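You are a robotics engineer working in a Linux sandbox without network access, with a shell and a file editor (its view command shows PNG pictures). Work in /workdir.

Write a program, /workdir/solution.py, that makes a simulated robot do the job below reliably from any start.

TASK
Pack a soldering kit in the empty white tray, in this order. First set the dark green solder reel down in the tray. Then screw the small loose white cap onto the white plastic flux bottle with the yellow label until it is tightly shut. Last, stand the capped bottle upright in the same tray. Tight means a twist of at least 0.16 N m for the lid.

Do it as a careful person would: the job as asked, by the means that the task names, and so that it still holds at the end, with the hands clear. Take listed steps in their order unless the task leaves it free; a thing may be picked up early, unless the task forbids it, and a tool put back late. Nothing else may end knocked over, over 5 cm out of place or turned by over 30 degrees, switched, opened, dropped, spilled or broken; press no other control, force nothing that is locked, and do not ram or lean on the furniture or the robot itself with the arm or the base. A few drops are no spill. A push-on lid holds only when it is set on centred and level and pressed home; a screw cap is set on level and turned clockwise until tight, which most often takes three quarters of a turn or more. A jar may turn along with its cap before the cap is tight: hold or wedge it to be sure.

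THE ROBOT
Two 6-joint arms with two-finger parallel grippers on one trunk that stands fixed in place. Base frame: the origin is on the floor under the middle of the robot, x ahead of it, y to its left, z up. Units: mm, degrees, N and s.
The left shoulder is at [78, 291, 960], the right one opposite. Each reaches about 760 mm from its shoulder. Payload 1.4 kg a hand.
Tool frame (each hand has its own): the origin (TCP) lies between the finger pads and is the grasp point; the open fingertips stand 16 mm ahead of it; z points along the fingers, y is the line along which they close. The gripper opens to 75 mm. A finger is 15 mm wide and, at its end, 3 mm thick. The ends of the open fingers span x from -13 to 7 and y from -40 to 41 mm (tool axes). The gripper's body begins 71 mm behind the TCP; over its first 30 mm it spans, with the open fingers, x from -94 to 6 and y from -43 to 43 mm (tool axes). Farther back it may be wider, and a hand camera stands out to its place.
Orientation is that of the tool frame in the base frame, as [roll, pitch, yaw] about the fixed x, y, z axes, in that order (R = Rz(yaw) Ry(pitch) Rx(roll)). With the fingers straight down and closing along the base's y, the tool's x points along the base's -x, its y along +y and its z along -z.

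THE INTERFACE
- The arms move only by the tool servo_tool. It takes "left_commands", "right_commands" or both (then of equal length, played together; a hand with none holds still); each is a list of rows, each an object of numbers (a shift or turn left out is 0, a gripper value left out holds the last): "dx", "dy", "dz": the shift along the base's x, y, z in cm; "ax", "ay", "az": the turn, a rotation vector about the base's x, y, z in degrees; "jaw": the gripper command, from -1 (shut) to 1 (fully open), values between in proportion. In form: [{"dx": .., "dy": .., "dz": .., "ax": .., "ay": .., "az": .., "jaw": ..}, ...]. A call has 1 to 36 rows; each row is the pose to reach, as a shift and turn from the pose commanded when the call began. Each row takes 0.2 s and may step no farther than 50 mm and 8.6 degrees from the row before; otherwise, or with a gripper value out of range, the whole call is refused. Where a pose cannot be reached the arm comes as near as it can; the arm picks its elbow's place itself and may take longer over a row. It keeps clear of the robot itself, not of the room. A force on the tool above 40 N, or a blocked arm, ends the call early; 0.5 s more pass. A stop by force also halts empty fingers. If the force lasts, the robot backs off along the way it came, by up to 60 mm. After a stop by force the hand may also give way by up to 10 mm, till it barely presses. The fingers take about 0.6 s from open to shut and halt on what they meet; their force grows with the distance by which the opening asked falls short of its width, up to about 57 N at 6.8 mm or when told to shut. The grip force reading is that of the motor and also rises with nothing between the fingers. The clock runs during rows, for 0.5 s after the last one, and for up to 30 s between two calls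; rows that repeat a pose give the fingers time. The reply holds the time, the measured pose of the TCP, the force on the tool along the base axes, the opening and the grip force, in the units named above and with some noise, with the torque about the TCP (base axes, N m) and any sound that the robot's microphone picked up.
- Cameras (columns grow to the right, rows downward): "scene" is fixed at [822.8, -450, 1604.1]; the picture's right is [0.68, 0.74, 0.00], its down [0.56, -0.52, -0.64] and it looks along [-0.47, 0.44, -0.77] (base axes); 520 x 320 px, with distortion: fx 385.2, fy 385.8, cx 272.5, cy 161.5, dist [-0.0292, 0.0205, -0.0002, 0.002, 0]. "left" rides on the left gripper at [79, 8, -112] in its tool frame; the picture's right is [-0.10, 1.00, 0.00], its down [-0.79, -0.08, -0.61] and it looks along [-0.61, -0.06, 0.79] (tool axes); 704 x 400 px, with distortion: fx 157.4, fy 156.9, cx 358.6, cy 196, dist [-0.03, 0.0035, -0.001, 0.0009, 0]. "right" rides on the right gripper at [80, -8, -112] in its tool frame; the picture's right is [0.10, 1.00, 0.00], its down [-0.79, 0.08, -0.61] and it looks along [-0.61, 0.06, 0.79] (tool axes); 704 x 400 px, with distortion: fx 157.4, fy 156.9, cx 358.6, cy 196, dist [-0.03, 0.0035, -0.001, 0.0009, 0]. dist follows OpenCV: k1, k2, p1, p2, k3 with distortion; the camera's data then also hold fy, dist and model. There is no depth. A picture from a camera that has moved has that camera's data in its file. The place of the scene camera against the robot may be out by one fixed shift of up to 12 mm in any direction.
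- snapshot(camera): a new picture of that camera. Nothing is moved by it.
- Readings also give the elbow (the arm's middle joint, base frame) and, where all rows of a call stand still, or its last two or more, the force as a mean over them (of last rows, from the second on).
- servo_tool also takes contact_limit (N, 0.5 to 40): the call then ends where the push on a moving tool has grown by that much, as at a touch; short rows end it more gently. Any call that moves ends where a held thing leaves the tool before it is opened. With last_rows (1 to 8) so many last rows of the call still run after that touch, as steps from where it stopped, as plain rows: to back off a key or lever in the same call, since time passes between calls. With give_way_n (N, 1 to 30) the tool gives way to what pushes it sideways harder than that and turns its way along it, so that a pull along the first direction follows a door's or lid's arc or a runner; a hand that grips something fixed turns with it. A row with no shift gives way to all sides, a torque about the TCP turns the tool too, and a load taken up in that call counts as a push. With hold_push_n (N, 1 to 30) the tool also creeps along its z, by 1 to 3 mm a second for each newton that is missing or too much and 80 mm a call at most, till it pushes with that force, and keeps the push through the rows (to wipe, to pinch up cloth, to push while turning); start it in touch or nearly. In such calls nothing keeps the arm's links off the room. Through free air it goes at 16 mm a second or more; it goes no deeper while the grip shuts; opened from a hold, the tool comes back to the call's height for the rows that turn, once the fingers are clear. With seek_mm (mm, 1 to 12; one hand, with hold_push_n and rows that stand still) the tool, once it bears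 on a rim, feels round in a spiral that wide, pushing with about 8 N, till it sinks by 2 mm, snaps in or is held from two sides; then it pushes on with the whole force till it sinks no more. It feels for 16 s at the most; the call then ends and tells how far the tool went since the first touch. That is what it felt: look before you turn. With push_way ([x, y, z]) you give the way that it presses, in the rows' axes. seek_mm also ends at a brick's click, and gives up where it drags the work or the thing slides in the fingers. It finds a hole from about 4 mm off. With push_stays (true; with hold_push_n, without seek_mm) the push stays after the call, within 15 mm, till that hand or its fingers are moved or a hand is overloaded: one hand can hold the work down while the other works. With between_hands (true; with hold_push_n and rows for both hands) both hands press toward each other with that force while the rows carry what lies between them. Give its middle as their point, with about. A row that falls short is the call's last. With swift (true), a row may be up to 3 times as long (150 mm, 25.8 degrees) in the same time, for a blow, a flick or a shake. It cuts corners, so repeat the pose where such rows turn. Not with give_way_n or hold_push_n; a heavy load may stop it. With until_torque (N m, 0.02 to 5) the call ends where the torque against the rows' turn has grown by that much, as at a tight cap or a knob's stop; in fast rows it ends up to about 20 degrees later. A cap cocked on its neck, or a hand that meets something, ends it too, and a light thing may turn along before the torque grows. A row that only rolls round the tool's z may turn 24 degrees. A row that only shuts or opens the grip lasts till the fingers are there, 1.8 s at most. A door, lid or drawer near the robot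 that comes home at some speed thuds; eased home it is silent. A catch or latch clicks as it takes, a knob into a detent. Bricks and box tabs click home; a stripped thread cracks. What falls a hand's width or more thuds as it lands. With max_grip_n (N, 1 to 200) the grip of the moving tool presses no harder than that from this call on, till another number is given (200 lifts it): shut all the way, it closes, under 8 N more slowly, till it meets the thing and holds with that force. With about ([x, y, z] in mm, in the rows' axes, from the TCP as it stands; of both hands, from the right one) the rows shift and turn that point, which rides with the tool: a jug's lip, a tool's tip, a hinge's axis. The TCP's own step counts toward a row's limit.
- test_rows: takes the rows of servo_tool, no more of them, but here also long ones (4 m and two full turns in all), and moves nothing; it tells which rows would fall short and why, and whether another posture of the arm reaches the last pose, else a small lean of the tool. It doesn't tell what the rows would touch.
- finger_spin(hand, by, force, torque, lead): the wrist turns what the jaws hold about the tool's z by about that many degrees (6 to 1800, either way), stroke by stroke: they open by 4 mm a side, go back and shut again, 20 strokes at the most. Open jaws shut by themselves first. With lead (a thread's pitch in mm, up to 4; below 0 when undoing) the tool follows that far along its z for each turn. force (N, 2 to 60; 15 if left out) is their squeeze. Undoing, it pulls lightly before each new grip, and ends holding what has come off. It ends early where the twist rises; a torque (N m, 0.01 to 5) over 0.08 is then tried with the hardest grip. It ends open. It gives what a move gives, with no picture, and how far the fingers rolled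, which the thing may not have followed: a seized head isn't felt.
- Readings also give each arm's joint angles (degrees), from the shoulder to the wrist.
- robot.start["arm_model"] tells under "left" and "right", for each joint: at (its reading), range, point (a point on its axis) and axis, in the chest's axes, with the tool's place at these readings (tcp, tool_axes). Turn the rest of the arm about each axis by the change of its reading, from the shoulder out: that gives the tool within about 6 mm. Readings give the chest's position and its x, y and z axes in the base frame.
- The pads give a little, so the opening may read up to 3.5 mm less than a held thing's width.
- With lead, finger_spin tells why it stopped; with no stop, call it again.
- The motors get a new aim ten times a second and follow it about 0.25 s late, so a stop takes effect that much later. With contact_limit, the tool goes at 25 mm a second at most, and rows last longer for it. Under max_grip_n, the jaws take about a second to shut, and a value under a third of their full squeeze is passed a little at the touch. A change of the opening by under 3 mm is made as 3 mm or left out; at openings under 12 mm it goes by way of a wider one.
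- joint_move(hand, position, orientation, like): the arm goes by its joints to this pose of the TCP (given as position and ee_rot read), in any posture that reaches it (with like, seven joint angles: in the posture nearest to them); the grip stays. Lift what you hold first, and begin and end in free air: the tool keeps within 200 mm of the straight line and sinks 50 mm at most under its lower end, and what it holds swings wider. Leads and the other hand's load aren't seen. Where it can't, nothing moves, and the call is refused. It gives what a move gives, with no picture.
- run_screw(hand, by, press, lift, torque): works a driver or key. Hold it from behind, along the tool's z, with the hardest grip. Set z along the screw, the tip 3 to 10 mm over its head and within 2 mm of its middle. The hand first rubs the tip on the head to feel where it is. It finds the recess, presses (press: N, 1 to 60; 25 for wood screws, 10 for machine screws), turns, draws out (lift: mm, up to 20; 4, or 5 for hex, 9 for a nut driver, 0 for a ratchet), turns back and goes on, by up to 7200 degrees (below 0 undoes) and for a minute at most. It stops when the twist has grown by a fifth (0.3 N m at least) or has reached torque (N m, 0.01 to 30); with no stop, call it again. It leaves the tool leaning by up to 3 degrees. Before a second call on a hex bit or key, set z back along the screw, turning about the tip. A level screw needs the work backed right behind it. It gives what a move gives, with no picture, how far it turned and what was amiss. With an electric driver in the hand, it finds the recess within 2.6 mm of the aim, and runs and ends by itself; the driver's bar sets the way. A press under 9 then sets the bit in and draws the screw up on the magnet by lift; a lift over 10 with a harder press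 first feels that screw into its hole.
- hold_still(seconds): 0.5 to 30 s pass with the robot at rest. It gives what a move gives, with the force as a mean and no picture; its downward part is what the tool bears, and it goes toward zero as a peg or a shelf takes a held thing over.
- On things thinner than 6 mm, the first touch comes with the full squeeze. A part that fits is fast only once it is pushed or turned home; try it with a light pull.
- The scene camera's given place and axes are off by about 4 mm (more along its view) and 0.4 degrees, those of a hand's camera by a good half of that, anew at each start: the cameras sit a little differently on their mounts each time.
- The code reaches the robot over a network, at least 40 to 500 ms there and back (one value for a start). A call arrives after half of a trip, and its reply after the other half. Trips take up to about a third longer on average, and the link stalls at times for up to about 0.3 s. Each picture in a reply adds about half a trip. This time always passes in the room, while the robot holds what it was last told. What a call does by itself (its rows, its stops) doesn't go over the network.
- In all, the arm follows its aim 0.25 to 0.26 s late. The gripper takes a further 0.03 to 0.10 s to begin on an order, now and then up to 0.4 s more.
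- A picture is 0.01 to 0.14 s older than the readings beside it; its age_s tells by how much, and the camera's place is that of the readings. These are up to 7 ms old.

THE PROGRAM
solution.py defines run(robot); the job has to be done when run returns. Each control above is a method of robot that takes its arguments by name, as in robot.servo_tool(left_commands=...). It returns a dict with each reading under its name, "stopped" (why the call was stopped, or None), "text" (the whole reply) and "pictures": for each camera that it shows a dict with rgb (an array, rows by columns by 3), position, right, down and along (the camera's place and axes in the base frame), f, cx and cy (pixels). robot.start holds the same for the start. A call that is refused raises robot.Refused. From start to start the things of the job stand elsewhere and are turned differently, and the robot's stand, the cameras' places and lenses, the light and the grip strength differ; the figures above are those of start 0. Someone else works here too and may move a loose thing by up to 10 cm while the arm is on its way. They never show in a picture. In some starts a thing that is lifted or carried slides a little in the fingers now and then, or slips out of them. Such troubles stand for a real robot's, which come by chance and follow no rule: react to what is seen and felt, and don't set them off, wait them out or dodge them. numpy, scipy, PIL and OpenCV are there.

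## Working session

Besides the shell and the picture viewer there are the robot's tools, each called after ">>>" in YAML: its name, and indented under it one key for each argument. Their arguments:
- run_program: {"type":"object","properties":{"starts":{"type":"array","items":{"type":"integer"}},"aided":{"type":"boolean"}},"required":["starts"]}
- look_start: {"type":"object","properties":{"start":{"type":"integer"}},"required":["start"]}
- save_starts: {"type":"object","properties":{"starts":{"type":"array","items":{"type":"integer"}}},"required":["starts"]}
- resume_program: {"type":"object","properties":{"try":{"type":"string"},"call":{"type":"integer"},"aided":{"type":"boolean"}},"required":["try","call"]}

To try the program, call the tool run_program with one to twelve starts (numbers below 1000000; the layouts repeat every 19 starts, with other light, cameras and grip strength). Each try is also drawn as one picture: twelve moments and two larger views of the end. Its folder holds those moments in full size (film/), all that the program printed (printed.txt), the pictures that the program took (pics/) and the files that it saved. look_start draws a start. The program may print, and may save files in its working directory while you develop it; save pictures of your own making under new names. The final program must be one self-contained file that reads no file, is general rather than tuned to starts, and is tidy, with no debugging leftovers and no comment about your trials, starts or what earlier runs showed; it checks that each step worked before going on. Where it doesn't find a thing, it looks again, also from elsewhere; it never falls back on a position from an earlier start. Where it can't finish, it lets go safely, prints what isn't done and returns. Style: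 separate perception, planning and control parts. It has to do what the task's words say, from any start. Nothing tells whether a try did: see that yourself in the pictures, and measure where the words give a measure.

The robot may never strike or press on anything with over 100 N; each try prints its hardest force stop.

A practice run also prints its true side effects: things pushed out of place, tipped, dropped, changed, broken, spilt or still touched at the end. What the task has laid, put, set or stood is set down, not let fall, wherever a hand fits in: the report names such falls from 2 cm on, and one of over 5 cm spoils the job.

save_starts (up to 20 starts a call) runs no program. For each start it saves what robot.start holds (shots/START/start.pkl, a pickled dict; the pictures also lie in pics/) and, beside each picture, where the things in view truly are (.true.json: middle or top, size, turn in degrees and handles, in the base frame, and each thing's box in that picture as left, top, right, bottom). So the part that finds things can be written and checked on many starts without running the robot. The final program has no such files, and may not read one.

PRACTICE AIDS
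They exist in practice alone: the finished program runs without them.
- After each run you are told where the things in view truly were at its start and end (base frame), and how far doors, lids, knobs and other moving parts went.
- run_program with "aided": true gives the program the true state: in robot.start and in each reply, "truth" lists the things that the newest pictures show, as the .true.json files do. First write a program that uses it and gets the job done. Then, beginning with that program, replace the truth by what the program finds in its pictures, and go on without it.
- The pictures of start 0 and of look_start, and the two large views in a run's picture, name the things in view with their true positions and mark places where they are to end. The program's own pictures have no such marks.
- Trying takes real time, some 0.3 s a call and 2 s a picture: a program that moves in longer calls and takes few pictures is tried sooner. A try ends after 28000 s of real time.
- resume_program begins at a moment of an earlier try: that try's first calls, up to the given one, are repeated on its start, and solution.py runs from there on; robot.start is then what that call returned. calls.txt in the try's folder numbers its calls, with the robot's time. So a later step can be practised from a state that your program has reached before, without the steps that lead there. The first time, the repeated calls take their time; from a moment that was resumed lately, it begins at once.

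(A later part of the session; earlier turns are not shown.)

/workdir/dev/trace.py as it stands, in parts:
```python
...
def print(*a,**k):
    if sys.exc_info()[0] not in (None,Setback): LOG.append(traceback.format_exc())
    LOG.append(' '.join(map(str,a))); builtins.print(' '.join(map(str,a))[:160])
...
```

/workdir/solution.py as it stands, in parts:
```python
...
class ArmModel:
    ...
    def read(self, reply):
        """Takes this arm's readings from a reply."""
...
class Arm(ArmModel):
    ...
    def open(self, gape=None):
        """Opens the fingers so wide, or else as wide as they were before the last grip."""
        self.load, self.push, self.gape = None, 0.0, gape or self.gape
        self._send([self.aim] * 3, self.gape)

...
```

>>> run_program:
  starts: [200,201,202,203,204,205,206,207,208,209,210,211]

```text
start 200: the program ran to its end; ended at 230 s after 139 calls; force stops 0; side effects: none; picture: runs/039_start200/film.png
truly, at the start (base frame, mm): solder reel middle [525.0, -397.0, 772.0], turned -44.0 degrees; parts tray middle [524.0, -86.0, 765.0], turned 169.0 degrees; flux bottle middle [398.0, 141.0, 814.0], turned 144.0 degrees; lid middle [490.0, 214.0, 758.0], turned -90.0 degrees
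truly, at the end (base frame, mm): solder reel middle [512.0, -136.0, 776.0], turned 27.0 degrees; parts tray middle [524.0, -86.0, 765.0], turned 169.0 degrees; flux bottle middle [531.0, -46.0, 818.0], turned 107.0 degrees; lid middle [531.0, -46.0, 877.0], turned 33.0 degrees
truly, parts that move: inspect button slides from 0 (shut) to 3 (open) mm: -0 at the start, -0 to -0 on the way, -0 at the end; tester hood turns from 0 (shut) to 92 (open) degrees: -0 at the start, -0 to -0 on the way, -0 at the end; test button slides from 0 (shut) to 3 (open) mm: -0 at the start, -0 to -0 on the way, -0 at the end; tool drawer slides from 0 (shut) to 380 (open) mm: 0 at the start, 0 to 0 on the way, 0 at the end; belt speed dial turns from -90 (shut) to 90 (open) degrees: 0 at the start, 0 to 0 on the way, 0 at the end; spares drawer slides from 0 (shut) to 380 (open) mm: 0 at the start, 0 to 0 on the way, 0 at the end; read code button slides from 0 (shut) to 3 (open) mm: -0 at the start, -0 to -0 on the way, -0 at the end
The cap is tight: both hands felt at least 0.41 N m.
The kit is packed.

start 201: the program ran to its end; ended at 332 s after 195 calls; force stops 0; side effects: none; picture: runs/039_start201/film.png
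truly, at the start (base frame, mm): solder reel middle [560.0, -228.0, 772.0], turned -153.0 degrees; parts tray middle [486.0, -13.0, 765.0], turned -85.0 degrees; flux bottle middle [496.0, 170.0, 814.0], turned 95.0 degrees; lid middle [490.0, 239.0, 758.0], turned -90.0 degrees
truly, at the end (base frame, mm): solder reel middle [434.0, -17.0, 776.0], turned -146.0 degrees; parts tray middle [486.0, -13.0, 765.0], turned -85.0 degrees; flux bottle middle [527.0, -25.0, 818.0], turned 51.0 degrees
truly, parts that move: inspect button slides from 0 (shut) to 3 (open) mm: -0 at the start, -0 to -0 on the way, -0 at the end; tester hood turns from 0 (shut) to 92 (open) degrees: -0 at the start, -0 to -0 on the way, -0 at the end; test button slides from 0 (shut) to 3 (open) mm: -0 at the start, -0 to -0 on the way, -0 at the end; tool drawer slides from 0 (shut) to 380 (open) mm: 0 at the start, 0 to 0 on the way, 0 at the end; spares drawer slides from 0 (shut) to 380 (open) mm: 0 at the start, 0 to 0 on the way, 0 at the end; read code button slides from 0 (shut) to 3 (open) mm: -0 at the start, -0 to -0 on the way, -0 at the end; calibrate button slides from 0 (shut) to 3 (open) mm: -0 at the start, -0 to -0 on the way, -0 at the end
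While trying to set the reel down in the tray: the reel has slid in the fingers.
The cap is tight: both hands felt at least 0.55 N m.
The kit is packed.

start 202: the program ran to its end; ended at 324 s after 167 calls; force stops 0; side effects: none; picture: runs/039_start202/film.png
truly, at the start (base frame, mm): solder reel middle [511.0, -243.0, 772.0], turned 41.0 degrees; parts tray middle [466.0, 17.0, 765.0], turned -179.0 degrees; flux bottle middle [502.0, 196.0, 814.0], turned 130.0 degrees; lid middle [419.0, 270.0, 758.0], turned -90.0 degrees; calibration plate middle [644.0, 95.0, 757.0], turned -86.0 degrees; power board middle [694.0, 232.0, 781.0], turned -90.0 degrees; power board middle [694.0, 305.0, 781.0], turned -92.0 degrees
truly, at the end (base frame, mm): solder reel middle [465.0, -34.0, 776.0], turned 108.0 degrees; parts tray middle [466.0, 17.0, 765.0], turned -179.0 degrees; flux bottle middle [465.0, 57.0, 818.0], turned 82.0 degrees; lid middle [465.0, 57.0, 877.0], turned -30.0 degrees
truly, parts that move: inspect button slides from 0 (shut) to 3 (open) mm: -0 at the start, -0 to -0 on the way, -0 at the end; read code button slides from 0 (shut) to 3 (open) mm: -0 at the start, -0 to -0 on the way, -0 at the end; tester hood turns from 0 (shut) to 92 (open) degrees: -0 at the start, -0 to -0 on the way, -0 at the end; test button slides from 0 (shut) to 3 (open) mm: -0 at the start, -0 to -0 on the way, -0 at the end; tool drawer slides from 0 (shut) to 380 (open) mm: 0 at the start, 0 to 0 on the way, 0 at the end; spares drawer slides from 0 (shut) to 380 (open) mm: 0 at the start, 0 to 0 on the way, 0 at the end; stock cupboard door turns from 0 (shut) to 110 (open) degrees: 0 at the start, 0 to 0 on the way,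 0 at the end
The cap is tight: both hands felt at least 0.45 N m.
The kit is packed.

start 203: the program ran to its end; ended at 343 s after 160 calls; force stops 0; side effects: none; picture: runs/039_start203/film.png
truly, at the start (base frame, mm): solder reel middle [387.0, -293.0, 772.0], turned 91.0 degrees; parts tray middle [420.0, -118.0, 765.0], turned -58.0 degrees; flux bottle middle [480.0, 130.0, 814.0], turned 147.0 degrees; lid middle [394.0, 170.0, 758.0], turned -90.0 degrees; power board middle [669.0, 132.0, 781.0], turned -90.0 degrees; calibration plate middle [619.0, -5.0, 757.0], turned -86.0 degrees; power board middle [669.0, 205.0, 781.0], turned -92.0 degrees; test button middle [655.0, -460.0, 794.0], slid to -0.0 (shut 0.0, open 3.0); board tray middle [669.0, 205.0, 761.0], turned -90.0 degrees; power board middle [669.0, 278.0, 781.0], turned -89.0 degrees; plug-in relay middle [687.0, 194.0, 771.0], turned -92.0 degrees
truly, at the end (base frame, mm): solder reel middle [386.0, -138.0, 776.0], turned 36.0 degrees; parts tray middle [420.0, -118.0, 765.0], turned -58.0 degrees; flux bottle middle [454.0, -82.0, 818.0], turned 140.0 degrees; lid middle [454.0, -82.0, 877.0], turned -3.0 degrees; tester hood middle [673.0, -315.0, 837.0], turned to -0.0 degrees (shut 0.0, open 92.0); test button middle [655.0, -460.0, 794.0], slid to -0.0 (shut 0.0, open 3.0); inspect button middle [672.0, 390.0, 808.0], slid to -0.0 (shut 0.0, open 3.0)
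truly, parts that move: test button slides from 0 (shut) to 3 (open) mm: -0 at the start, -0 to -0 on the way, -0 at the end; inspect button slides from 0 (shut) to 3 (open) mm: -0 at the start, -0 to -0 on the way, -0 at the end; read code button slides from 0 (shut) to 3 (open) mm: -0 at the start, -0 to -0 on the way, -0 at the end; calibrate button slides from 0 (shut) to 3 (open) mm: -0 at the start, -0 to -0 on the way, -0 at the end; blue bar lamp switch turns from -35 (shut) to 35 (open) degrees: 35 at the start, 35 to 35 on the way, 35 at the end; tester hood turns from 0 (shut) to 92 (open) degrees: -0 at the start, -0 to -0 on the way, -0 at the end; tool drawer slides from 0 (shut) to 380 (open) mm: 0 at the start, 0 to 0 on the way, 0 at the end; spares drawer slides from 0 (shut) to 380 (open) mm: 0 at the start, 0 to 0 on the way, 0 at the end
The cap is tight: both hands felt at least 0.36 N m.
The kit is packed.

start 204: the program ran to its end; ended at 295 s after 151 calls; force stops 0; side effects: none; picture: runs/039_start204/film.png
truly, at the start (base frame, mm): solder reel middle [578.0, -311.0, 772.0], turned -159.0 degrees; parts tray middle [500.0, -67.0, 765.0], turned 123.0 degrees; flux bottle middle [477.0, 151.0, 814.0], turned -34.0 degrees; lid middle [519.0, 220.0, 758.0], turned -90.0 degrees
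truly, at the end (base frame, mm): solder reel middle [455.0, -93.0, 776.0], turned -131.0 degrees; parts tray middle [500.0, -67.0, 765.0], turned 123.0 degrees; flux bottle middle [534.0, -47.0, 818.0], turned -57.0 degrees; lid middle [534.0, -47.0, 877.0], turned 33.0 degrees
truly, parts that move: inspect button slides from 0 (shut) to 3 (open) mm: -0 at the start, -0 to -0 on the way, -0 at the end; read code button slides from 0 (shut) to 3 (open) mm: -0 at the start, -0 to -0 on the way, -0 at the end; tester hood turns from 0 (shut) to 92 (open) degrees: -0 at the start, -0 to -0 on the way, -0 at the end; test button slides from 0 (shut) to 3 (open) mm: -0 at the start, -0 to -0 on the way, -0 at the end; tool drawer slides from 0 (shut) to 380 (open) mm: 0 at the start, 0 to 0 on the way, 0 at the end; spares drawer slides from 0 (shut) to 380 (open) mm: 0 at the start, 0 to 0 on the way, 0 at the end; calibrate button slides from 0 (shut) to 3 (open) mm: -0 at the start, -0 to -0 on the way, -0 at the end; stock cupboard door turns from 0 (shut) to 110 (open) degrees: 0 at the start, 0 to 0 on the way, 0 at the end
The cap is tight: both hands felt at least 0.43 N m.
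The kit is packed.

start 205: the program ran to its end; ended at 271 s after 165 calls; force stops 0; side effects: none; picture: runs/039_start205/film.png
truly, at the start (base frame, mm): solder reel middle [384.0, -204.0, 772.0], turned 51.0 degrees; parts tray middle [430.0, -38.0, 765.0], turned 86.0 degrees; flux bottle middle [402.0, 142.0, 814.0], turned 150.0 degrees; lid middle [415.0, 270.0, 758.0], turned -90.0 degrees; test button middle [655.0, -360.0, 794.0], slid to -0.0 (shut 0.0, open 3.0); calibration plate middle [640.0, 95.0, 757.0], turned -86.0 degrees
truly, at the end (base frame, mm): solder reel middle [473.0, -45.0, 776.0], turned 87.0 degrees; parts tray middle [430.0, -38.0, 765.0], turned 86.0 degrees; flux bottle middle [382.0, -36.0, 818.0], turned 122.0 degrees; lid middle [382.0, -36.0, 877.0], turned -23.0 degrees; test button middle [655.0, -360.0, 794.0], slid to -0.0 (shut 0.0, open 3.0)
truly, parts that move: test button slides from 0 (shut) to 3 (open) mm: -0 at the start, -0 to -0 on the way, -0 at the end; inspect button slides from 0 (shut) to 3 (open) mm: -0 at the start, -0 to -0 on the way, -0 at the end; read code button slides from 0 (shut) to 3 (open) mm: -0 at the start, -0 to -0 on the way, -0 at the end; calibrate button slides from 0 (shut) to 3 (open) mm: -0 at the start, -0 to -0 on the way, -0 at the end; tester hood turns from 0 (shut) to 92 (open) degrees: -0 at the start, -0 to -0 on the way, -0 at the end; tool drawer slides from 0 (shut) to 380 (open) mm: 0 at the start, 0 to 0 on the way, 0 at the end; spares drawer slides from 0 (shut) to 380 (open) mm: 0 at the start, 0 to 0 on the way, 0 at the end
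The cap is tight: both hands felt at least 0.39 N m.
The kit is packed.

start 206: the program ran to its end; ended at 262 s after 145 calls; force stops 0; side effects: none; picture: runs/039_start206/film.png
truly, at the start (base frame, mm): solder reel middle [407.0, -318.0, 772.0], turned 102.0 degrees; parts tray middle [512.0, -88.0, 765.0], turned 176.0 degrees; flux bottle middle [415.0, 81.0, 814.0], turned -135.0 degrees; lid middle [456.0, 220.0, 758.0], turned -90.0 degrees; calibration plate middle [681.0, 45.0, 757.0], turned -86.0 degrees
truly, at the end (base frame, mm): solder reel middle [511.0, -139.0, 776.0], turned 162.0 degrees; parts tray middle [512.0, -88.0, 765.0], turned 176.0 degrees; flux bottle middle [501.0, -47.0, 818.0], turned -147.0 degrees; lid middle [501.0, -47.0, 877.0], turned 53.0 degrees
truly, parts that move: inspect button slides from 0 (shut) to 3 (open) mm: -0 at the start, -0 to -0 on the way, -0 at the end; read code button slides from 0 (shut) to 3 (open) mm: -0 at the start, -0 to -0 on the way, -0 at the end; tester hood turns from 0 (shut) to 92 (open) degrees: -0 at the start, -0 to -0 on the way, -0 at the end; test button slides from 0 (shut) to 3 (open) mm: -0 at the start, -0 to -0 on the way, -0 at the end; tool drawer slides from 0 (shut) to 380 (open) mm: 0 at the start, 0 to 0 on the way, 0 at the end; spares drawer slides from 0 (shut) to 380 (open) mm: 0 at the start, 0 to 0 on the way, 0 at the end; calibrate button slides from 0 (shut) to 3 (open) mm: -0 at the start, -0 to -0 on the way, -0 at the end; stock cupboard door turns from 0 (shut) to 110 (open) degrees: 0 at the start, 0 to 0 on the way, 0 at the end
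The cap is tight: both hands felt at least 0.34 N m.
The kit is packed.

start 207: the program ran to its end; ended at 265 s after 166 calls; force stops 0; side effects: none; picture: runs/039_start207/film.png
truly, at the start (base frame, mm): solder reel middle [558.0, -274.0, 772.0], turned -151.0 degrees; parts tray middle [517.0, -125.0, 765.0], turned -97.0 degrees; flux bottle middle [548.0, 192.0, 814.0], turned -65.0 degrees; lid middle [472.0, 220.0, 758.0], turned -90.0 degrees
truly, at the end (base frame, mm): solder reel middle [563.0, -131.0, 776.0], turned -135.0 degrees; parts tray middle [517.0, -125.0, 765.0], turned -97.0 degrees; flux bottle middle [476.0, -138.0, 818.0], turned -106.0 degrees; lid middle [476.0, -138.0, 877.0], turned -18.0 degrees
truly, parts that move: tester hood turns from 0 (shut) to 92 (open) degrees: -0 at the start, -0 to -0 on the way, -0 at the end; tool drawer slides from 0 (shut) to 380 (open) mm: 0 at the start, 0 to 0 on the way, 0 at the end; test button slides from 0 (shut) to 3 (open) mm: -0 at the start, -0 to -0 on the way, -0 at the end; spares drawer slides from 0 (shut) to 380 (open) mm: 0 at the start, 0 to 0 on the way, 0 at the end; inspect button slides from 0 (shut) to 3 (open) mm: -0 at the start, -0 to -0 on the way, -0 at the end; read code button slides from 0 (shut) to 3 (open) mm: -0 at the start, -0 to -0 on the way, -0 at the end; calibrate button slides from 0 (shut) to 3 (open) mm: -0 at the start, -0 to -0 on the way, -0 at the end; stock cupboard door turns from 0 (shut) to 110 (open) degrees: 0 at the start, 0 to 0 on the way, 0 at the end
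The cap is tight: both hands felt at least 0.36 N m.
The kit is packed.

start 208: the program ran to its end; ended at 285 s after 177 calls; force stops 0; side effects: none; picture: runs/039_start208/film.png
truly, at the start (base frame, mm): solder reel middle [542.0, -199.0, 772.0], turned 134.0 degrees; parts tray middle [499.0, -60.0, 765.0], turned -90.0 degrees; flux bottle middle [472.0, 140.0, 814.0], turned -119.0 degrees; lid middle [469.0, 270.0, 758.0], turned -90.0 degrees
truly, at the end (base frame, mm): solder reel middle [446.0, -61.0, 776.0], turned 74.0 degrees; parts tray middle [499.0, -60.0, 765.0], turned -90.0 degrees; flux bottle middle [536.0, -47.0, 818.0], turned -140.0 degrees; lid middle [536.0, -47.0, 877.0], turned 8.0 degrees
truly, parts that move: tester hood turns from 0 (shut) to 92 (open) degrees: -0 at the start, -0 to -0 on the way, -0 at the end; test button slides from 0 (shut) to 3 (open) mm: -0 at the start, -0 to -0 on the way, -0 at the end; tool drawer slides from 0 (shut) to 380 (open) mm: 0 at the start, 0 to 0 on the way, 0 at the end; spares drawer slides from 0 (shut) to 380 (open) mm: 0 at the start, 0 to 0 on the way, 0 at the end; inspect button slides from 0 (shut) to 3 (open) mm: -0 at the start, -0 to -0 on the way, -0 at the end; read code button slides from 0 (shut) to 3 (open) mm: -0 at the start, -0 to -0 on the way, -0 at the end; stock cupboard door turns from 0 (shut) to 110 (open) degrees: 0 at the start, 0 to 0 on the way, 0 at the end
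The cap is tight: both hands felt at least 0.33 N m.
The kit is packed.

start 209: the program ran to its end; ended at 240 s after 143 calls; force stops 0; side effects: none; picture: runs/039_start209/film.png
truly, at the start (base frame, mm): solder reel middle [483.0, -223.0, 772.0], turned 173.0 degrees; parts tray middle [512.0, -75.0, 765.0], turned 81.0 degrees; flux bottle middle [423.0, 121.0, 814.0], turned -31.0 degrees; lid middle [432.0, 270.0, 758.0], turned -90.0 degrees; calibration plate middle [657.0, 95.0, 757.0], turned -86.0 degrees; power board middle [707.0, 232.0, 781.0], turned -90.0 degrees; power board middle [707.0, 305.0, 781.0], turned -92.0 degrees
truly, at the end (base frame, mm): solder reel middle [557.0, -82.0, 776.0], turned -152.0 degrees; parts tray middle [512.0, -75.0, 765.0], turned 81.0 degrees; flux bottle middle [475.0, -54.0, 818.0], turned -51.0 degrees; lid middle [475.0, -54.0, 877.0], turned 44.0 degrees
truly, parts that move: inspect button slides from 0 (shut) to 3 (open) mm: -0 at the start, -0 to -0 on the way, -0 at the end; tester hood turns from 0 (shut) to 92 (open) degrees: -0 at the start, -0 to -0 on the way, -0 at the end; test button slides from 0 (shut) to 3 (open) mm: -0 at the start, -0 to -0 on the way, -0 at the end; tool drawer slides from 0 (shut) to 380 (open) mm: 0 at the start, 0 to 0 on the way, 0 at the end; spares drawer slides from 0 (shut) to 380 (open) mm: 0 at the start, 0 to 0 on the way, 0 at the end; read code button slides from 0 (shut) to 3 (open) mm: -0 at the start, -0 to -0 on the way, -0 at the end; stock cupboard door turns from 0 (shut) to 110 (open) degrees: 0 at the start, 0 to 0 on the way, 0 at the end
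The cap is tight: both hands felt at least 0.34 N m.
The kit is packed.

start 210: the program ran to its end; ended at 251 s after 142 calls; force stops 0; side effects: none; picture: runs/039_start210/film.png
truly, at the start (base frame, mm): solder reel middle [414.0, -371.0, 772.0], turned -179.0 degrees; parts tray middle [503.0, -118.0, 765.0], turned 131.0 degrees; flux bottle middle [400.0, 160.0, 814.0], turned 100.0 degrees; lid middle [490.0, 172.0, 758.0], turned -90.0 degrees
truly, at the end (base frame, mm): solder reel middle [465.0, -151.0, 776.0], turned -147.0 degrees; parts tray middle [503.0, -118.0, 765.0], turned 131.0 degrees; flux bottle middle [545.0, -105.0, 818.0], turned 92.0 degrees; lid middle [545.0, -105.0, 877.0], turned 91.0 degrees
truly, parts that move: inspect button slides from 0 (shut) to 3 (open) mm: -0 at the start, -0 to -0 on the way, -0 at the end; read code button slides from 0 (shut) to 3 (open) mm: -0 at the start, -0 to -0 on the way, -0 at the end; tester hood turns from 0 (shut) to 92 (open) degrees: -0 at the start, -0 to -0 on the way, -0 at the end; test button slides from 0 (shut) to 3 (open) mm: -0 at the start, -0 to -0 on the way, -0 at the end; tool drawer slides from 0 (shut) to 380 (open) mm: 0 at the start, 0 to 0 on the way, 0 at the end; spares drawer slides from 0 (shut) to 380 (open) mm: 0 at the start, 0 to 0 on the way, 0 at the end
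The cap is tight: both hands felt at least 0.48 N m.
The kit is packed.

start 211: the program ran to its end; ended at 257 s after 145 calls; force stops 0; side effects: none; picture: runs/039_start211/film.png
truly, at the start (base frame, mm): solder reel middle [503.0, -334.0, 772.0], turned -51.0 degrees; parts tray middle [509.0, -69.0, 765.0], turned -87.0 degrees; flux bottle middle [491.0, 200.0, 814.0], turned 155.0 degrees; lid middle [468.0, 270.0, 758.0], turned -90.0 degrees; calibration plate middle [693.0, 95.0, 757.0], turned -86.0 degrees
truly, at the end (base frame, mm): solder reel middle [459.0, -71.0, 776.0], turned -37.0 degrees; parts tray middle [509.0, -69.0, 765.0], turned -87.0 degrees; flux bottle middle [548.0, -53.0, 818.0], turned 113.0 degrees; lid middle [548.0, -53.0, 877.0], turned -26.0 degrees
truly, parts that move: tester hood turns from 0 (shut) to 92 (open) degrees: -0 at the start, -0 to -0 on the way, -0 at the end; test button slides from 0 (shut) to 3 (open) mm: -0 at the start, -0 to -0 on the way, -0 at the end; tool drawer slides from 0 (shut) to 380 (open) mm: 0 at the start, 0 to 0 on the way, 0 at the end; spares drawer slides from 0 (shut) to 380 (open) mm: 0 at the start, 0 to 0 on the way, 0 at the end; inspect button slides from 0 (shut) to 3 (open) mm: -0 at the start, -0 to -0 on the way, -0 at the end; read code button slides from 0 (shut) to 3 (open) mm: -0 at the start, -0 to -0 on the way, -0 at the end; stock cupboard door turns from 0 (shut) to 110 (open) degrees: 0 at the start, 0 to 0 on the way, 0 at the end
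The cap is tight: both hands felt at least 0.53 N m.
The kit is packed.
```

View /workdir/runs/039_start201/film.png

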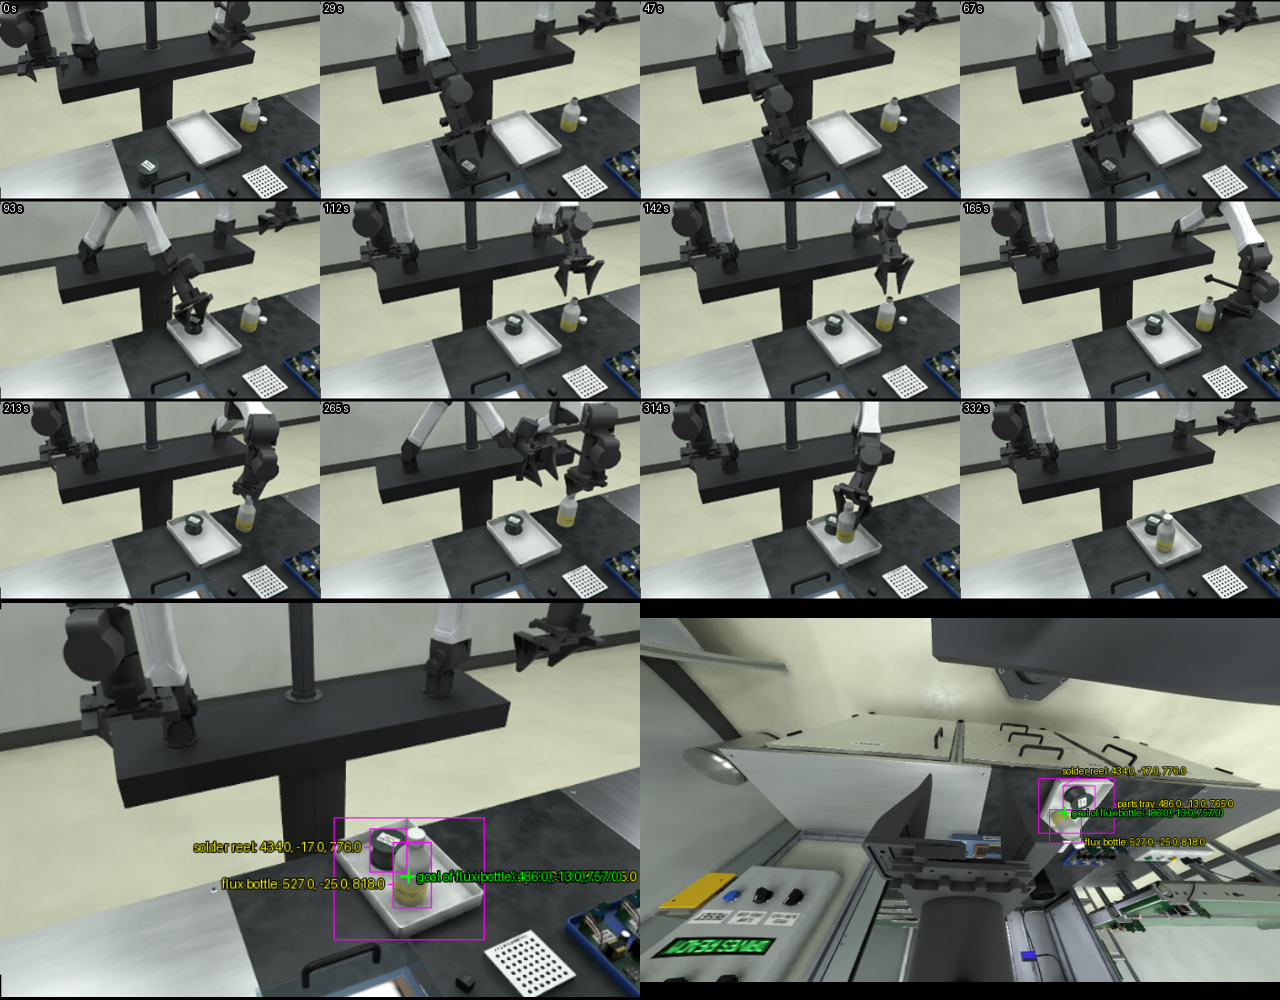

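```bash
cd /workdir && ls runs/039_start201/pics | grep right.png | head -16 | paste -sd' '; python3 - <<'E'
import cv2,numpy as np,glob
F=sorted(glob.glob('runs/039_start201/pics/*_right.png'))[6:14]; ims=[]
for f in F:
    im=cv2.imread(f)[70:230,280:440]; im=cv2.resize(np.uint8(255*(im/255)**0.6),None,fx=1.5,fy=1.5,interpolation=cv2.INTER_CUBIC); cv2.putText(im,f[-13:-10],(5,18),0,.6,(0,255,255),2); ims.append(im)
cv2.imwrite('view/a.png',np.vstack([np.hstack(ims[:4]),np.hstack(ims[4:])]))
E
```

```text
000_right.png 010_right.png 012_right.png 015_right.png 019_right.png 021_right.png 025_right.png 034_right.png 052_right.png 055_right.png 058_right.png 064_right.png 066_right.png 069_right.png 073_right.png 081_right.png
```

View /workdir/view/a.png

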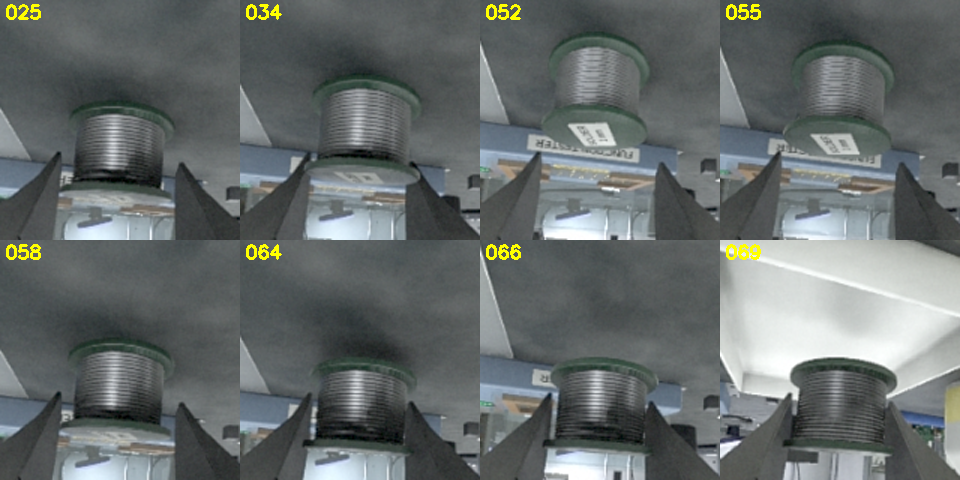

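```bash
cd /workdir && md5sum solution.py old/final_v2.py && wc -l solution.py && python -c "import ast;ast.parse(open('solution.py').read());print('ok')" && grep -n -i -E "open\(|truth|pickle|np\.load|imread|imwrite" solution.py | head
```

```text
c75cb1aac4931c58b9e975a0fd110876  solution.py
c75cb1aac4931c58b9e975a0fd110876  old/final_v2.py
1858 solution.py
ok
1382:    def open(self, gape=None):
1483:            arm.open(CAP_OPENING if kind is CAP else JAW_OPEN)
1558:        arm.open()
1686:            arm.open(CAP_OPENING)
1702:        arm.open()
1709:        right.open(JAW_OPEN)
1763:            right.open()
1814:                arm.open()
```

>>> run_program:
  starts: [212,213,214,215,216,217,218,219,220,221,222,223]

```text
start 212: the program ran to its end; ended at 317 s after 161 calls; force stops 0; side effects: none; picture: runs/040_start212/film.png
truly, at the start (base frame, mm): solder reel middle [508.0, -288.0, 772.0], turned -156.0 degrees; parts tray middle [549.0, -96.0, 765.0], turned 161.0 degrees; flux bottle middle [500.0, 151.0, 814.0], turned -88.0 degrees; lid middle [432.0, 270.0, 758.0], turned -90.0 degrees; calibration plate middle [657.0, 95.0, 757.0], turned -86.0 degrees
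truly, at the end (base frame, mm): solder reel middle [529.0, -143.0, 776.0], turned -135.0 degrees; parts tray middle [549.0, -96.0, 765.0], turned 161.0 degrees; flux bottle middle [551.0, -53.0, 818.0], turned -131.0 degrees; lid middle [551.0, -53.0, 877.0], turned 30.0 degrees
truly, parts that move: inspect button slides from 0 (shut) to 3 (open) mm: -0 at the start, -0 to -0 on the way, -0 at the end; tester hood turns from 0 (shut) to 92 (open) degrees: -0 at the start, -0 to -0 on the way, -0 at the end; test button slides from 0 (shut) to 3 (open) mm: -0 at the start, -0 to -0 on the way, -0 at the end; tool drawer slides from 0 (shut) to 380 (open) mm: 0 at the start, 0 to 0 on the way, 0 at the end; spares drawer slides from 0 (shut) to 380 (open) mm: 0 at the start, 0 to 0 on the way, 0 at the end; read code button slides from 0 (shut) to 3 (open) mm: -0 at the start, -0 to -0 on the way, -0 at the end; stock cupboard door turns from 0 (shut) to 110 (open) degrees: 0 at the start, 0 to 0 on the way, 0 at the end; calibrate button slides from 0 (shut) to 3 (open) mm: -0 at the start, -0 to -0 on the way, -0 at the end
The cap is tight: both hands felt at least 0.31 N m.
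The kit is packed.

start 213: the program ran to its end; ended at 237 s after 139 calls; force stops 0; side effects: none; picture: runs/040_start213/film.png
truly, at the start (base frame, mm): solder reel middle [535.0, -391.0, 772.0], turned 174.0 degrees; parts tray middle [546.0, -30.0, 765.0], turned -13.0 degrees; flux bottle middle [474.0, 150.0, 814.0], turned -133.0 degrees; lid middle [540.0, 239.0, 758.0], turned -90.0 degrees
truly, at the end (base frame, mm): solder reel middle [535.0, -78.0, 776.0], turned -147.0 degrees; parts tray middle [546.0, -30.0, 765.0], turned -13.0 degrees; flux bottle middle [541.0, 14.0, 818.0], turned -172.0 degrees
truly, parts that move: tester hood turns from 0 (shut) to 92 (open) degrees: -0 at the start, -0 to -0 on the way, -0 at the end; test button slides from 0 (shut) to 3 (open) mm: -0 at the start, -0 to -0 on the way, -0 at the end; tool drawer slides from 0 (shut) to 380 (open) mm: 0 at the start, 0 to 0 on the way, 0 at the end; spares drawer slides from 0 (shut) to 380 (open) mm: 0 at the start, 0 to 0 on the way, 0 at the end
The cap is tight: both hands felt at least 0.41 N m.
The kit is packed.

start 214: the program ran to its end; ended at 333 s after 157 calls; force stops 0; side effects: none; picture: runs/040_start214/film.png
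truly, at the start (base frame, mm): solder reel middle [534.0, -414.0, 772.0], turned -112.0 degrees; parts tray middle [462.0, -157.0, 765.0], turned 0.0 degrees; flux bottle middle [423.0, 74.0, 814.0], turned 72.0 degrees; lid middle [418.0, 170.0, 758.0], turned -90.0 degrees; calibration plate middle [643.0, -5.0, 757.0], turned -86.0 degrees; power board middle [693.0, 132.0, 781.0], turned -90.0 degrees; power board middle [693.0, 205.0, 781.0], turned -92.0 degrees
truly, at the end (base frame, mm): solder reel middle [460.0, -205.0, 776.0], turned -126.0 degrees; parts tray middle [462.0, -157.0, 765.0], turned 0.0 degrees; flux bottle middle [478.0, -118.0, 818.0], turned 33.0 degrees; lid middle [478.0, -118.0, 877.0], turned -26.0 degrees
truly, parts that move: inspect button slides from 0 (shut) to 3 (open) mm: -0 at the start, -0 to -0 on the way, -0 at the end; read code button slides from 0 (shut) to 3 (open) mm: -0 at the start, -0 to -0 on the way, -0 at the end; calibrate button slides from 0 (shut) to 3 (open) mm: -0 at the start, -0 to -0 on the way, -0 at the end; tester hood turns from 0 (shut) to 92 (open) degrees: -0 at the start, -0 to -0 on the way, -0 at the end; tool drawer slides from 0 (shut) to 380 (open) mm: 0 at the start, 0 to 0 on the way, 0 at the end; test button slides from 0 (shut) to 3 (open) mm: -0 at the start, -0 to -0 on the way, -0 at the end; spares drawer slides from 0 (shut) to 380 (open) mm: 0 at the start, 0 to 0 on the way, 0 at the end; stock cupboard door turns from 0 (shut) to 110 (open) degrees: 0 at the start, 0 to 0 on the way, 0 at the end
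The cap is tight: both hands felt at least 0.39 N m.
The kit is packed.

start 215: the program ran to its end; ended at 239 s after 142 calls; force stops 0; side effects: none; picture: runs/040_start215/film.png
truly, at the start (base frame, mm): solder reel middle [587.0, -333.0, 772.0], turned 163.0 degrees; parts tray middle [521.0, -128.0, 765.0], turned 8.0 degrees; flux bottle middle [486.0, 188.0, 814.0], turned -115.0 degrees; lid middle [501.0, 270.0, 758.0], turned -90.0 degrees
truly, at the end (base frame, mm): solder reel middle [522.0, -176.0, 776.0], turned 162.0 degrees; parts tray middle [521.0, -128.0, 765.0], turned 8.0 degrees; flux bottle middle [531.0, -87.0, 818.0], turned -145.0 degrees; lid middle [531.0, -87.0, 877.0], turned 3.0 degrees
truly, parts that move: tester hood turns from 0 (shut) to 92 (open) degrees: -0 at the start, -0 to -0 on the way, -0 at the end; test button slides from 0 (shut) to 3 (open) mm: -0 at the start, -0 to -0 on the way, -0 at the end; tool drawer slides from 0 (shut) to 380 (open) mm: 0 at the start, 0 to 0 on the way, 0 at the end; spares drawer slides from 0 (shut) to 380 (open) mm: 0 at the start, 0 to 0 on the way, 0 at the end; inspect button slides from 0 (shut) to 3 (open) mm: -0 at the start, -0 to -0 on the way, -0 at the end; read code button slides from 0 (shut) to 3 (open) mm: -0 at the start, -0 to -0 on the way, -0 at the end; calibrate button slides from 0 (shut) to 3 (open) mm: -0 at the start, -0 to -0 on the way, -0 at the end; stock cupboard door turns from 0 (shut) to 110 (open) degrees: 0 at the start, 0 to 0 on the way, 0 at the end
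The cap is tight: both hands felt at least 0.33 N m.
The kit is packed.

start 216: the program ran to its end; ended at 277 s after 171 calls; force stops 0; side effects: none; picture: runs/040_start216/film.png
truly, at the start (base frame, mm): solder reel middle [359.0, -295.0, 772.0], turned 176.0 degrees; parts tray middle [394.0, -55.0, 765.0], turned 0.0 degrees; flux bottle middle [488.0, 184.0, 814.0], turned -68.0 degrees; lid middle [416.0, 220.0, 758.0], turned -90.0 degrees
truly, at the end (base frame, mm): solder reel middle [393.0, -103.0, 776.0], turned -114.0 degrees; parts tray middle [394.0, -55.0, 765.0], turned 0.0 degrees; flux bottle middle [409.0, -18.0, 818.0], turned -122.0 degrees; lid middle [409.0, -18.0, 877.0], turned -72.0 degrees; test button middle [655.0, -410.0, 794.0], slid to -0.0 (shut 0.0, open 3.0); tester hood middle [673.0, -265.0, 837.0], turned to -0.0 degrees (shut 0.0, open 92.0); inspect button middle [672.0, 440.0, 808.0], slid to -0.0 (shut 0.0, open 3.0)
truly, parts that move: inspect button slides from 0 (shut) to 3 (open) mm: -0 at the start, -0 to -0 on the way, -0 at the end; read code button slides from 0 (shut) to 3 (open) mm: -0 at the start, -0 to -0 on the way, -0 at the end; calibrate button slides from 0 (shut) to 3 (open) mm: -0 at the start, -0 to -0 on the way, -0 at the end; tester hood turns from 0 (shut) to 92 (open) degrees: -0 at the start, -0 to -0 on the way, -0 at the end; test button slides from 0 (shut) to 3 (open) mm: -0 at the start, -0 to -0 on the way, -0 at the end; tool drawer slides from 0 (shut) to 380 (open) mm: 0 at the start, 0 to 0 on the way, 0 at the end; spares drawer slides from 0 (shut) to 380 (open) mm: 0 at the start, 0 to 0 on the way, 0 at the end
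The cap is tight: both hands felt at least 0.45 N m.
The kit is packed.

start 217: the program ran to its end; ended at 269 s after 165 calls; force stops 0; side effects: none; picture: runs/040_start217/film.png
truly, at the start (base frame, mm): solder reel middle [434.0, -451.0, 772.0], turned -53.0 degrees; parts tray middle [550.0, -182.0, 765.0], turned 173.0 degrees; flux bottle middle [428.0, 43.0, 814.0], turned -112.0 degrees; lid middle [490.0, 167.0, 758.0], turned -90.0 degrees; tester hood middle [723.0, -265.0, 837.0], turned to -0.0 degrees (shut 0.0, open 92.0); test button middle [705.0, -410.0, 794.0], slid to -0.0 (shut 0.0, open 3.0); plug-in relay middle [705.0, -85.0, 759.0], turned -70.0 degrees
truly, at the end (base frame, mm): solder reel middle [540.0, -229.0, 776.0], turned -63.0 degrees; parts tray middle [550.0, -182.0, 765.0], turned 173.0 degrees; flux bottle middle [571.0, -144.0, 818.0], turned -124.0 degrees; lid middle [571.0, -144.0, 877.0], turned 55.0 degrees
truly, parts that move: tester hood turns from 0 (shut) to 92 (open) degrees: -0 at the start, -0 to -0 on the way, -0 at the end; test button slides from 0 (shut) to 3 (open) mm: -0 at the start, -0 to -0 on the way, -0 at the end; inspect button slides from 0 (shut) to 3 (open) mm: -0 at the start, -0 to -0 on the way, -0 at the end; read code button slides from 0 (shut) to 3 (open) mm: -0 at the start, -0 to -0 on the way, -0 at the end; tool drawer slides from 0 (shut) to 380 (open) mm: 0 at the start, 0 to 0 on the way, 0 at the end; spares drawer slides from 0 (shut) to 380 (open) mm: 0 at the start, 0 to 0 on the way, 0 at the end
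The cap is tight: both hands felt at least 0.38 N m.
The kit is packed.

start 218: the program ran to its end; ended at 334 s after 194 calls; force stops 0; side effects: none; picture: runs/040_start218/film.png
truly, at the start (base frame, mm): solder reel middle [675.0, -319.0, 772.0], turned 104.0 degrees; parts tray middle [521.0, -131.0, 765.0], turned -142.0 degrees; flux bottle middle [489.0, 124.0, 814.0], turned 175.0 degrees; lid middle [570.0, 270.0, 758.0], turned -90.0 degrees
truly, at the end (base frame, mm): solder reel middle [546.0, -170.0, 776.0], turned 101.0 degrees; parts tray middle [521.0, -131.0, 765.0], turned -142.0 degrees; flux bottle middle [481.0, -103.0, 818.0], turned 147.0 degrees; lid middle [481.0, -103.0, 877.0], turned 37.0 degrees
truly, parts that move: tester hood turns from 0 (shut) to 92 (open) degrees: -0 at the start, -0 to -0 on the way, -0 at the end; test button slides from 0 (shut) to 3 (open) mm: -0 at the start, -0 to -0 on the way, -0 at the end; tool drawer slides from 0 (shut) to 380 (open) mm: 0 at the start, 0 to 0 on the way, 0 at the end; spares drawer slides from 0 (shut) to 380 (open) mm: 0 at the start, 0 to 0 on the way, 0 at the end; inspect button slides from 0 (shut) to 3 (open) mm: -0 at the start, -0 to -0 on the way, -0 at the end; read code button slides from 0 (shut) to 3 (open) mm: -0 at the start, -0 to -0 on the way, -0 at the end; calibrate button slides from 0 (shut) to 3 (open) mm: -0 at the start, -0 to -0 on the way, -0 at the end; stock cupboard door turns from 0 (shut) to 110 (open) degrees: 0 at the start, 0 to 0 on the way, 0 at the end
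The cap is tight: both hands felt at least 0.32 N m.
The kit is packed.

start 219: the program ran to its end; ended at 247 s after 145 calls; force stops 0; side effects: none; picture: runs/040_start219/film.png
truly, at the start (base frame, mm): solder reel middle [525.0, -397.0, 772.0], turned -44.0 degrees; parts tray middle [524.0, -86.0, 765.0], turned 169.0 degrees; flux bottle middle [398.0, 141.0, 814.0], turned 144.0 degrees; lid middle [490.0, 214.0, 758.0], turned -90.0 degrees
truly, at the end (base frame, mm): solder reel middle [514.0, -134.0, 776.0], turned 6.0 degrees; parts tray middle [524.0, -86.0, 765.0], turned 169.0 degrees; flux bottle middle [518.0, -43.0, 818.0], turned 126.0 degrees; lid middle [518.0, -43.0, 877.0], turned 53.0 degrees
truly, parts that move: inspect button slides from 0 (shut) to 3 (open) mm: -0 at the start, -0 to -0 on the way, -0 at the end; tester hood turns from 0 (shut) to 92 (open) degrees: -0 at the start, -0 to -0 on the way, -0 at the end; test button slides from 0 (shut) to 3 (open) mm: -0 at the start, -0 to -0 on the way, -0 at the end; tool drawer slides from 0 (shut) to 380 (open) mm: 0 at the start, 0 to 0 on the way, 0 at the end; belt speed dial turns from -90 (shut) to 90 (open) degrees: 0 at the start, 0 to 0 on the way, 0 at the end; spares drawer slides from 0 (shut) to 380 (open) mm: 0 at the start, 0 to 0 on the way, 0 at the end; read code button slides from 0 (shut) to 3 (open) mm: -0 at the start, -0 to -0 on the way, -0 at the end
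The cap is tight: both hands felt at least 0.50 N m.
The kit is packed.

start 220: the program ran to its end; ended at 366 s after 175 calls; force stops 0; side effects: none; picture: runs/040_start220/film.png
truly, at the start (base frame, mm): solder reel middle [560.0, -228.0, 772.0], turned -153.0 degrees; parts tray middle [486.0, -13.0, 765.0], turned -85.0 degrees; flux bottle middle [496.0, 170.0, 814.0], turned 95.0 degrees; lid middle [490.0, 239.0, 758.0], turned -90.0 degrees
truly, at the end (base frame, mm): solder reel middle [434.0, -18.0, 776.0], turned -139.0 degrees; parts tray middle [486.0, -13.0, 765.0], turned -85.0 degrees; flux bottle middle [525.0, 4.0, 818.0], turned 74.0 degrees
truly, parts that move: inspect button slides from 0 (shut) to 3 (open) mm: -0 at the start, -0 to -0 on the way, -0 at the end; tester hood turns from 0 (shut) to 92 (open) degrees: -0 at the start, -0 to -0 on the way, -0 at the end; test button slides from 0 (shut) to 3 (open) mm: -0 at the start, -0 to -0 on the way, -0 at the end; tool drawer slides from 0 (shut) to 380 (open) mm: 0 at the start, 0 to 0 on the way, 0 at the end; spares drawer slides from 0 (shut) to 380 (open) mm: 0 at the start, 0 to 0 on the way, 0 at the end; read code button slides from 0 (shut) to 3 (open) mm: -0 at the start, -0 to -0 on the way, -0 at the end
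While trying to set the reel down in the tray: the reel is no longer where it was.
The cap is tight: both hands felt at least 0.43 N m.
The kit is packed.

start 221: the program ran to its end; ended at 310 s after 195 calls; force stops 0; side effects: none; picture: runs/040_start221/film.png
truly, at the start (base frame, mm): solder reel middle [511.0, -243.0, 772.0], turned 41.0 degrees; parts tray middle [466.0, 17.0, 765.0], turned -179.0 degrees; flux bottle middle [502.0, 196.0, 814.0], turned 130.0 degrees; lid middle [419.0, 270.0, 758.0], turned -90.0 degrees
truly, at the end (base frame, mm): solder reel middle [466.0, -33.0, 776.0], turned 104.0 degrees; parts tray middle [466.0, 17.0, 765.0], turned -179.0 degrees; flux bottle middle [450.0, 57.0, 818.0], turned 103.0 degrees; lid middle [450.0, 57.0, 877.0], turned -10.0 degrees
truly, parts that move: inspect button slides from 0 (shut) to 3 (open) mm: -0 at the start, -0 to -0 on the way, -0 at the end; tester hood turns from 0 (shut) to 92 (open) degrees: -0 at the start, -0 to -0 on the way, -0 at the end; test button slides from 0 (shut) to 3 (open) mm: -0 at the start, -0 to -0 on the way, -0 at the end; tool drawer slides from 0 (shut) to 380 (open) mm: 0 at the start, 0 to 0 on the way, 0 at the end; spares drawer slides from 0 (shut) to 380 (open) mm: 0 at the start, 0 to 0 on the way, 0 at the end; read code button slides from 0 (shut) to 3 (open) mm: -0 at the start, -0 to -0 on the way, -0 at the end; stock cupboard door turns from 0 (shut) to 110 (open) degrees: 0 at the start, 0 to 0 on the way, 0 at the end
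While trying to set the reel down in the tray: the right arm was stopped: stopped in row 7 (right hand): the held thing left the tool; the commanded pose is now the measured one.
The cap is tight: both hands felt at least 0.37 N m.
The kit is packed.

start 222: the program ran to its end; ended at 304 s after 178 calls; force stops 0; side effects: none; picture: runs/040_start222/film.png
truly, at the start (base frame, mm): solder reel middle [387.0, -293.0, 772.0], turned 91.0 degrees; parts tray middle [420.0, -118.0, 765.0], turned -58.0 degrees; flux bottle middle [480.0, 130.0, 814.0], turned 147.0 degrees; lid middle [394.0, 170.0, 758.0], turned -90.0 degrees; power board middle [669.0, 132.0, 781.0], turned -90.0 degrees; calibration plate middle [619.0, -5.0, 757.0], turned -86.0 degrees; power board middle [669.0, 205.0, 781.0], turned -92.0 degrees; board tray middle [669.0, 205.0, 761.0], turned -90.0 degrees; power board middle [669.0, 278.0, 781.0], turned -89.0 degrees; plug-in relay middle [687.0, 194.0, 771.0], turned -92.0 degrees
truly, at the end (base frame, mm): solder reel middle [374.0, -147.0, 776.0], turned 36.0 degrees; parts tray middle [420.0, -118.0, 765.0], turned -58.0 degrees; flux bottle middle [455.0, -101.0, 818.0], turned 133.0 degrees; lid middle [455.0, -101.0, 877.0], turned -30.0 degrees; tester hood middle [673.0, -315.0, 837.0], turned to -0.0 degrees (shut 0.0, open 92.0); test button middle [655.0, -460.0, 794.0], slid to -0.0 (shut 0.0, open 3.0); inspect button middle [672.0, 390.0, 808.0], slid to -0.0 (shut 0.0, open 3.0)
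truly, parts that move: inspect button slides from 0 (shut) to 3 (open) mm: -0 at the start, -0 to -0 on the way, -0 at the end; read code button slides from 0 (shut) to 3 (open) mm: -0 at the start, -0 to -0 on the way, -0 at the end; calibrate button slides from 0 (shut) to 3 (open) mm: -0 at the start, -0 to -0 on the way, -0 at the end; blue bar lamp switch turns from -35 (shut) to 35 (open) degrees: 35 at the start, 35 to 35 on the way, 35 at the end; tester hood turns from 0 (shut) to 92 (open) degrees: -0 at the start, -0 to -0 on the way, -0 at the end; tool drawer slides from 0 (shut) to 380 (open) mm: 0 at the start, 0 to 0 on the way, 0 at the end; test button slides from 0 (shut) to 3 (open) mm: -0 at the start, -0 to -0 on the way, -0 at the end; spares drawer slides from 0 (shut) to 380 (open) mm: 0 at the start, 0 to 0 on the way, 0 at the end
The cap is tight: both hands felt at least 0.45 N m.
The kit is packed.

start 223: the program ran to its end; ended at 306 s after 159 calls; force stops 0; side effects: none; picture: runs/040_start223/film.png
truly, at the start (base frame, mm): solder reel middle [578.0, -311.0, 772.0], turned -159.0 degrees; parts tray middle [500.0, -67.0, 765.0], turned 123.0 degrees; flux bottle middle [477.0, 151.0, 814.0], turned -34.0 degrees; lid middle [519.0, 220.0, 758.0], turned -90.0 degrees
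truly, at the end (base frame, mm): solder reel middle [456.0, -95.0, 776.0], turned -176.0 degrees; parts tray middle [500.0, -67.0, 765.0], turned 123.0 degrees; flux bottle middle [531.0, -46.0, 818.0], turned -57.0 degrees; lid middle [531.0, -46.0, 877.0], turned 32.0 degrees
truly, parts that move: inspect button slides from 0 (shut) to 3 (open) mm: -0 at the start, -0 to -0 on the way, -0 at the end; read code button slides from 0 (shut) to 3 (open) mm: -0 at the start, -0 to -0 on the way, -0 at the end; tester hood turns from 0 (shut) to 92 (open) degrees: -0 at the start, -0 to -0 on the way, -0 at the end; test button slides from 0 (shut) to 3 (open) mm: -0 at the start, -0 to -0 on the way, -0 at the end; tool drawer slides from 0 (shut) to 380 (open) mm: 0 at the start, 0 to 0 on the way, 0 at the end; spares drawer slides from 0 (shut) to 380 (open) mm: 0 at the start, 0 to 0 on the way, 0 at the end; calibrate button slides from 0 (shut) to 3 (open) mm: -0 at the start, -0 to -0 on the way, -0 at the end
While trying to set the reel down in the tray: the reel is no longer where it was.
The cap is tight: both hands felt at least 0.46 N m.
The kit is packed.
```

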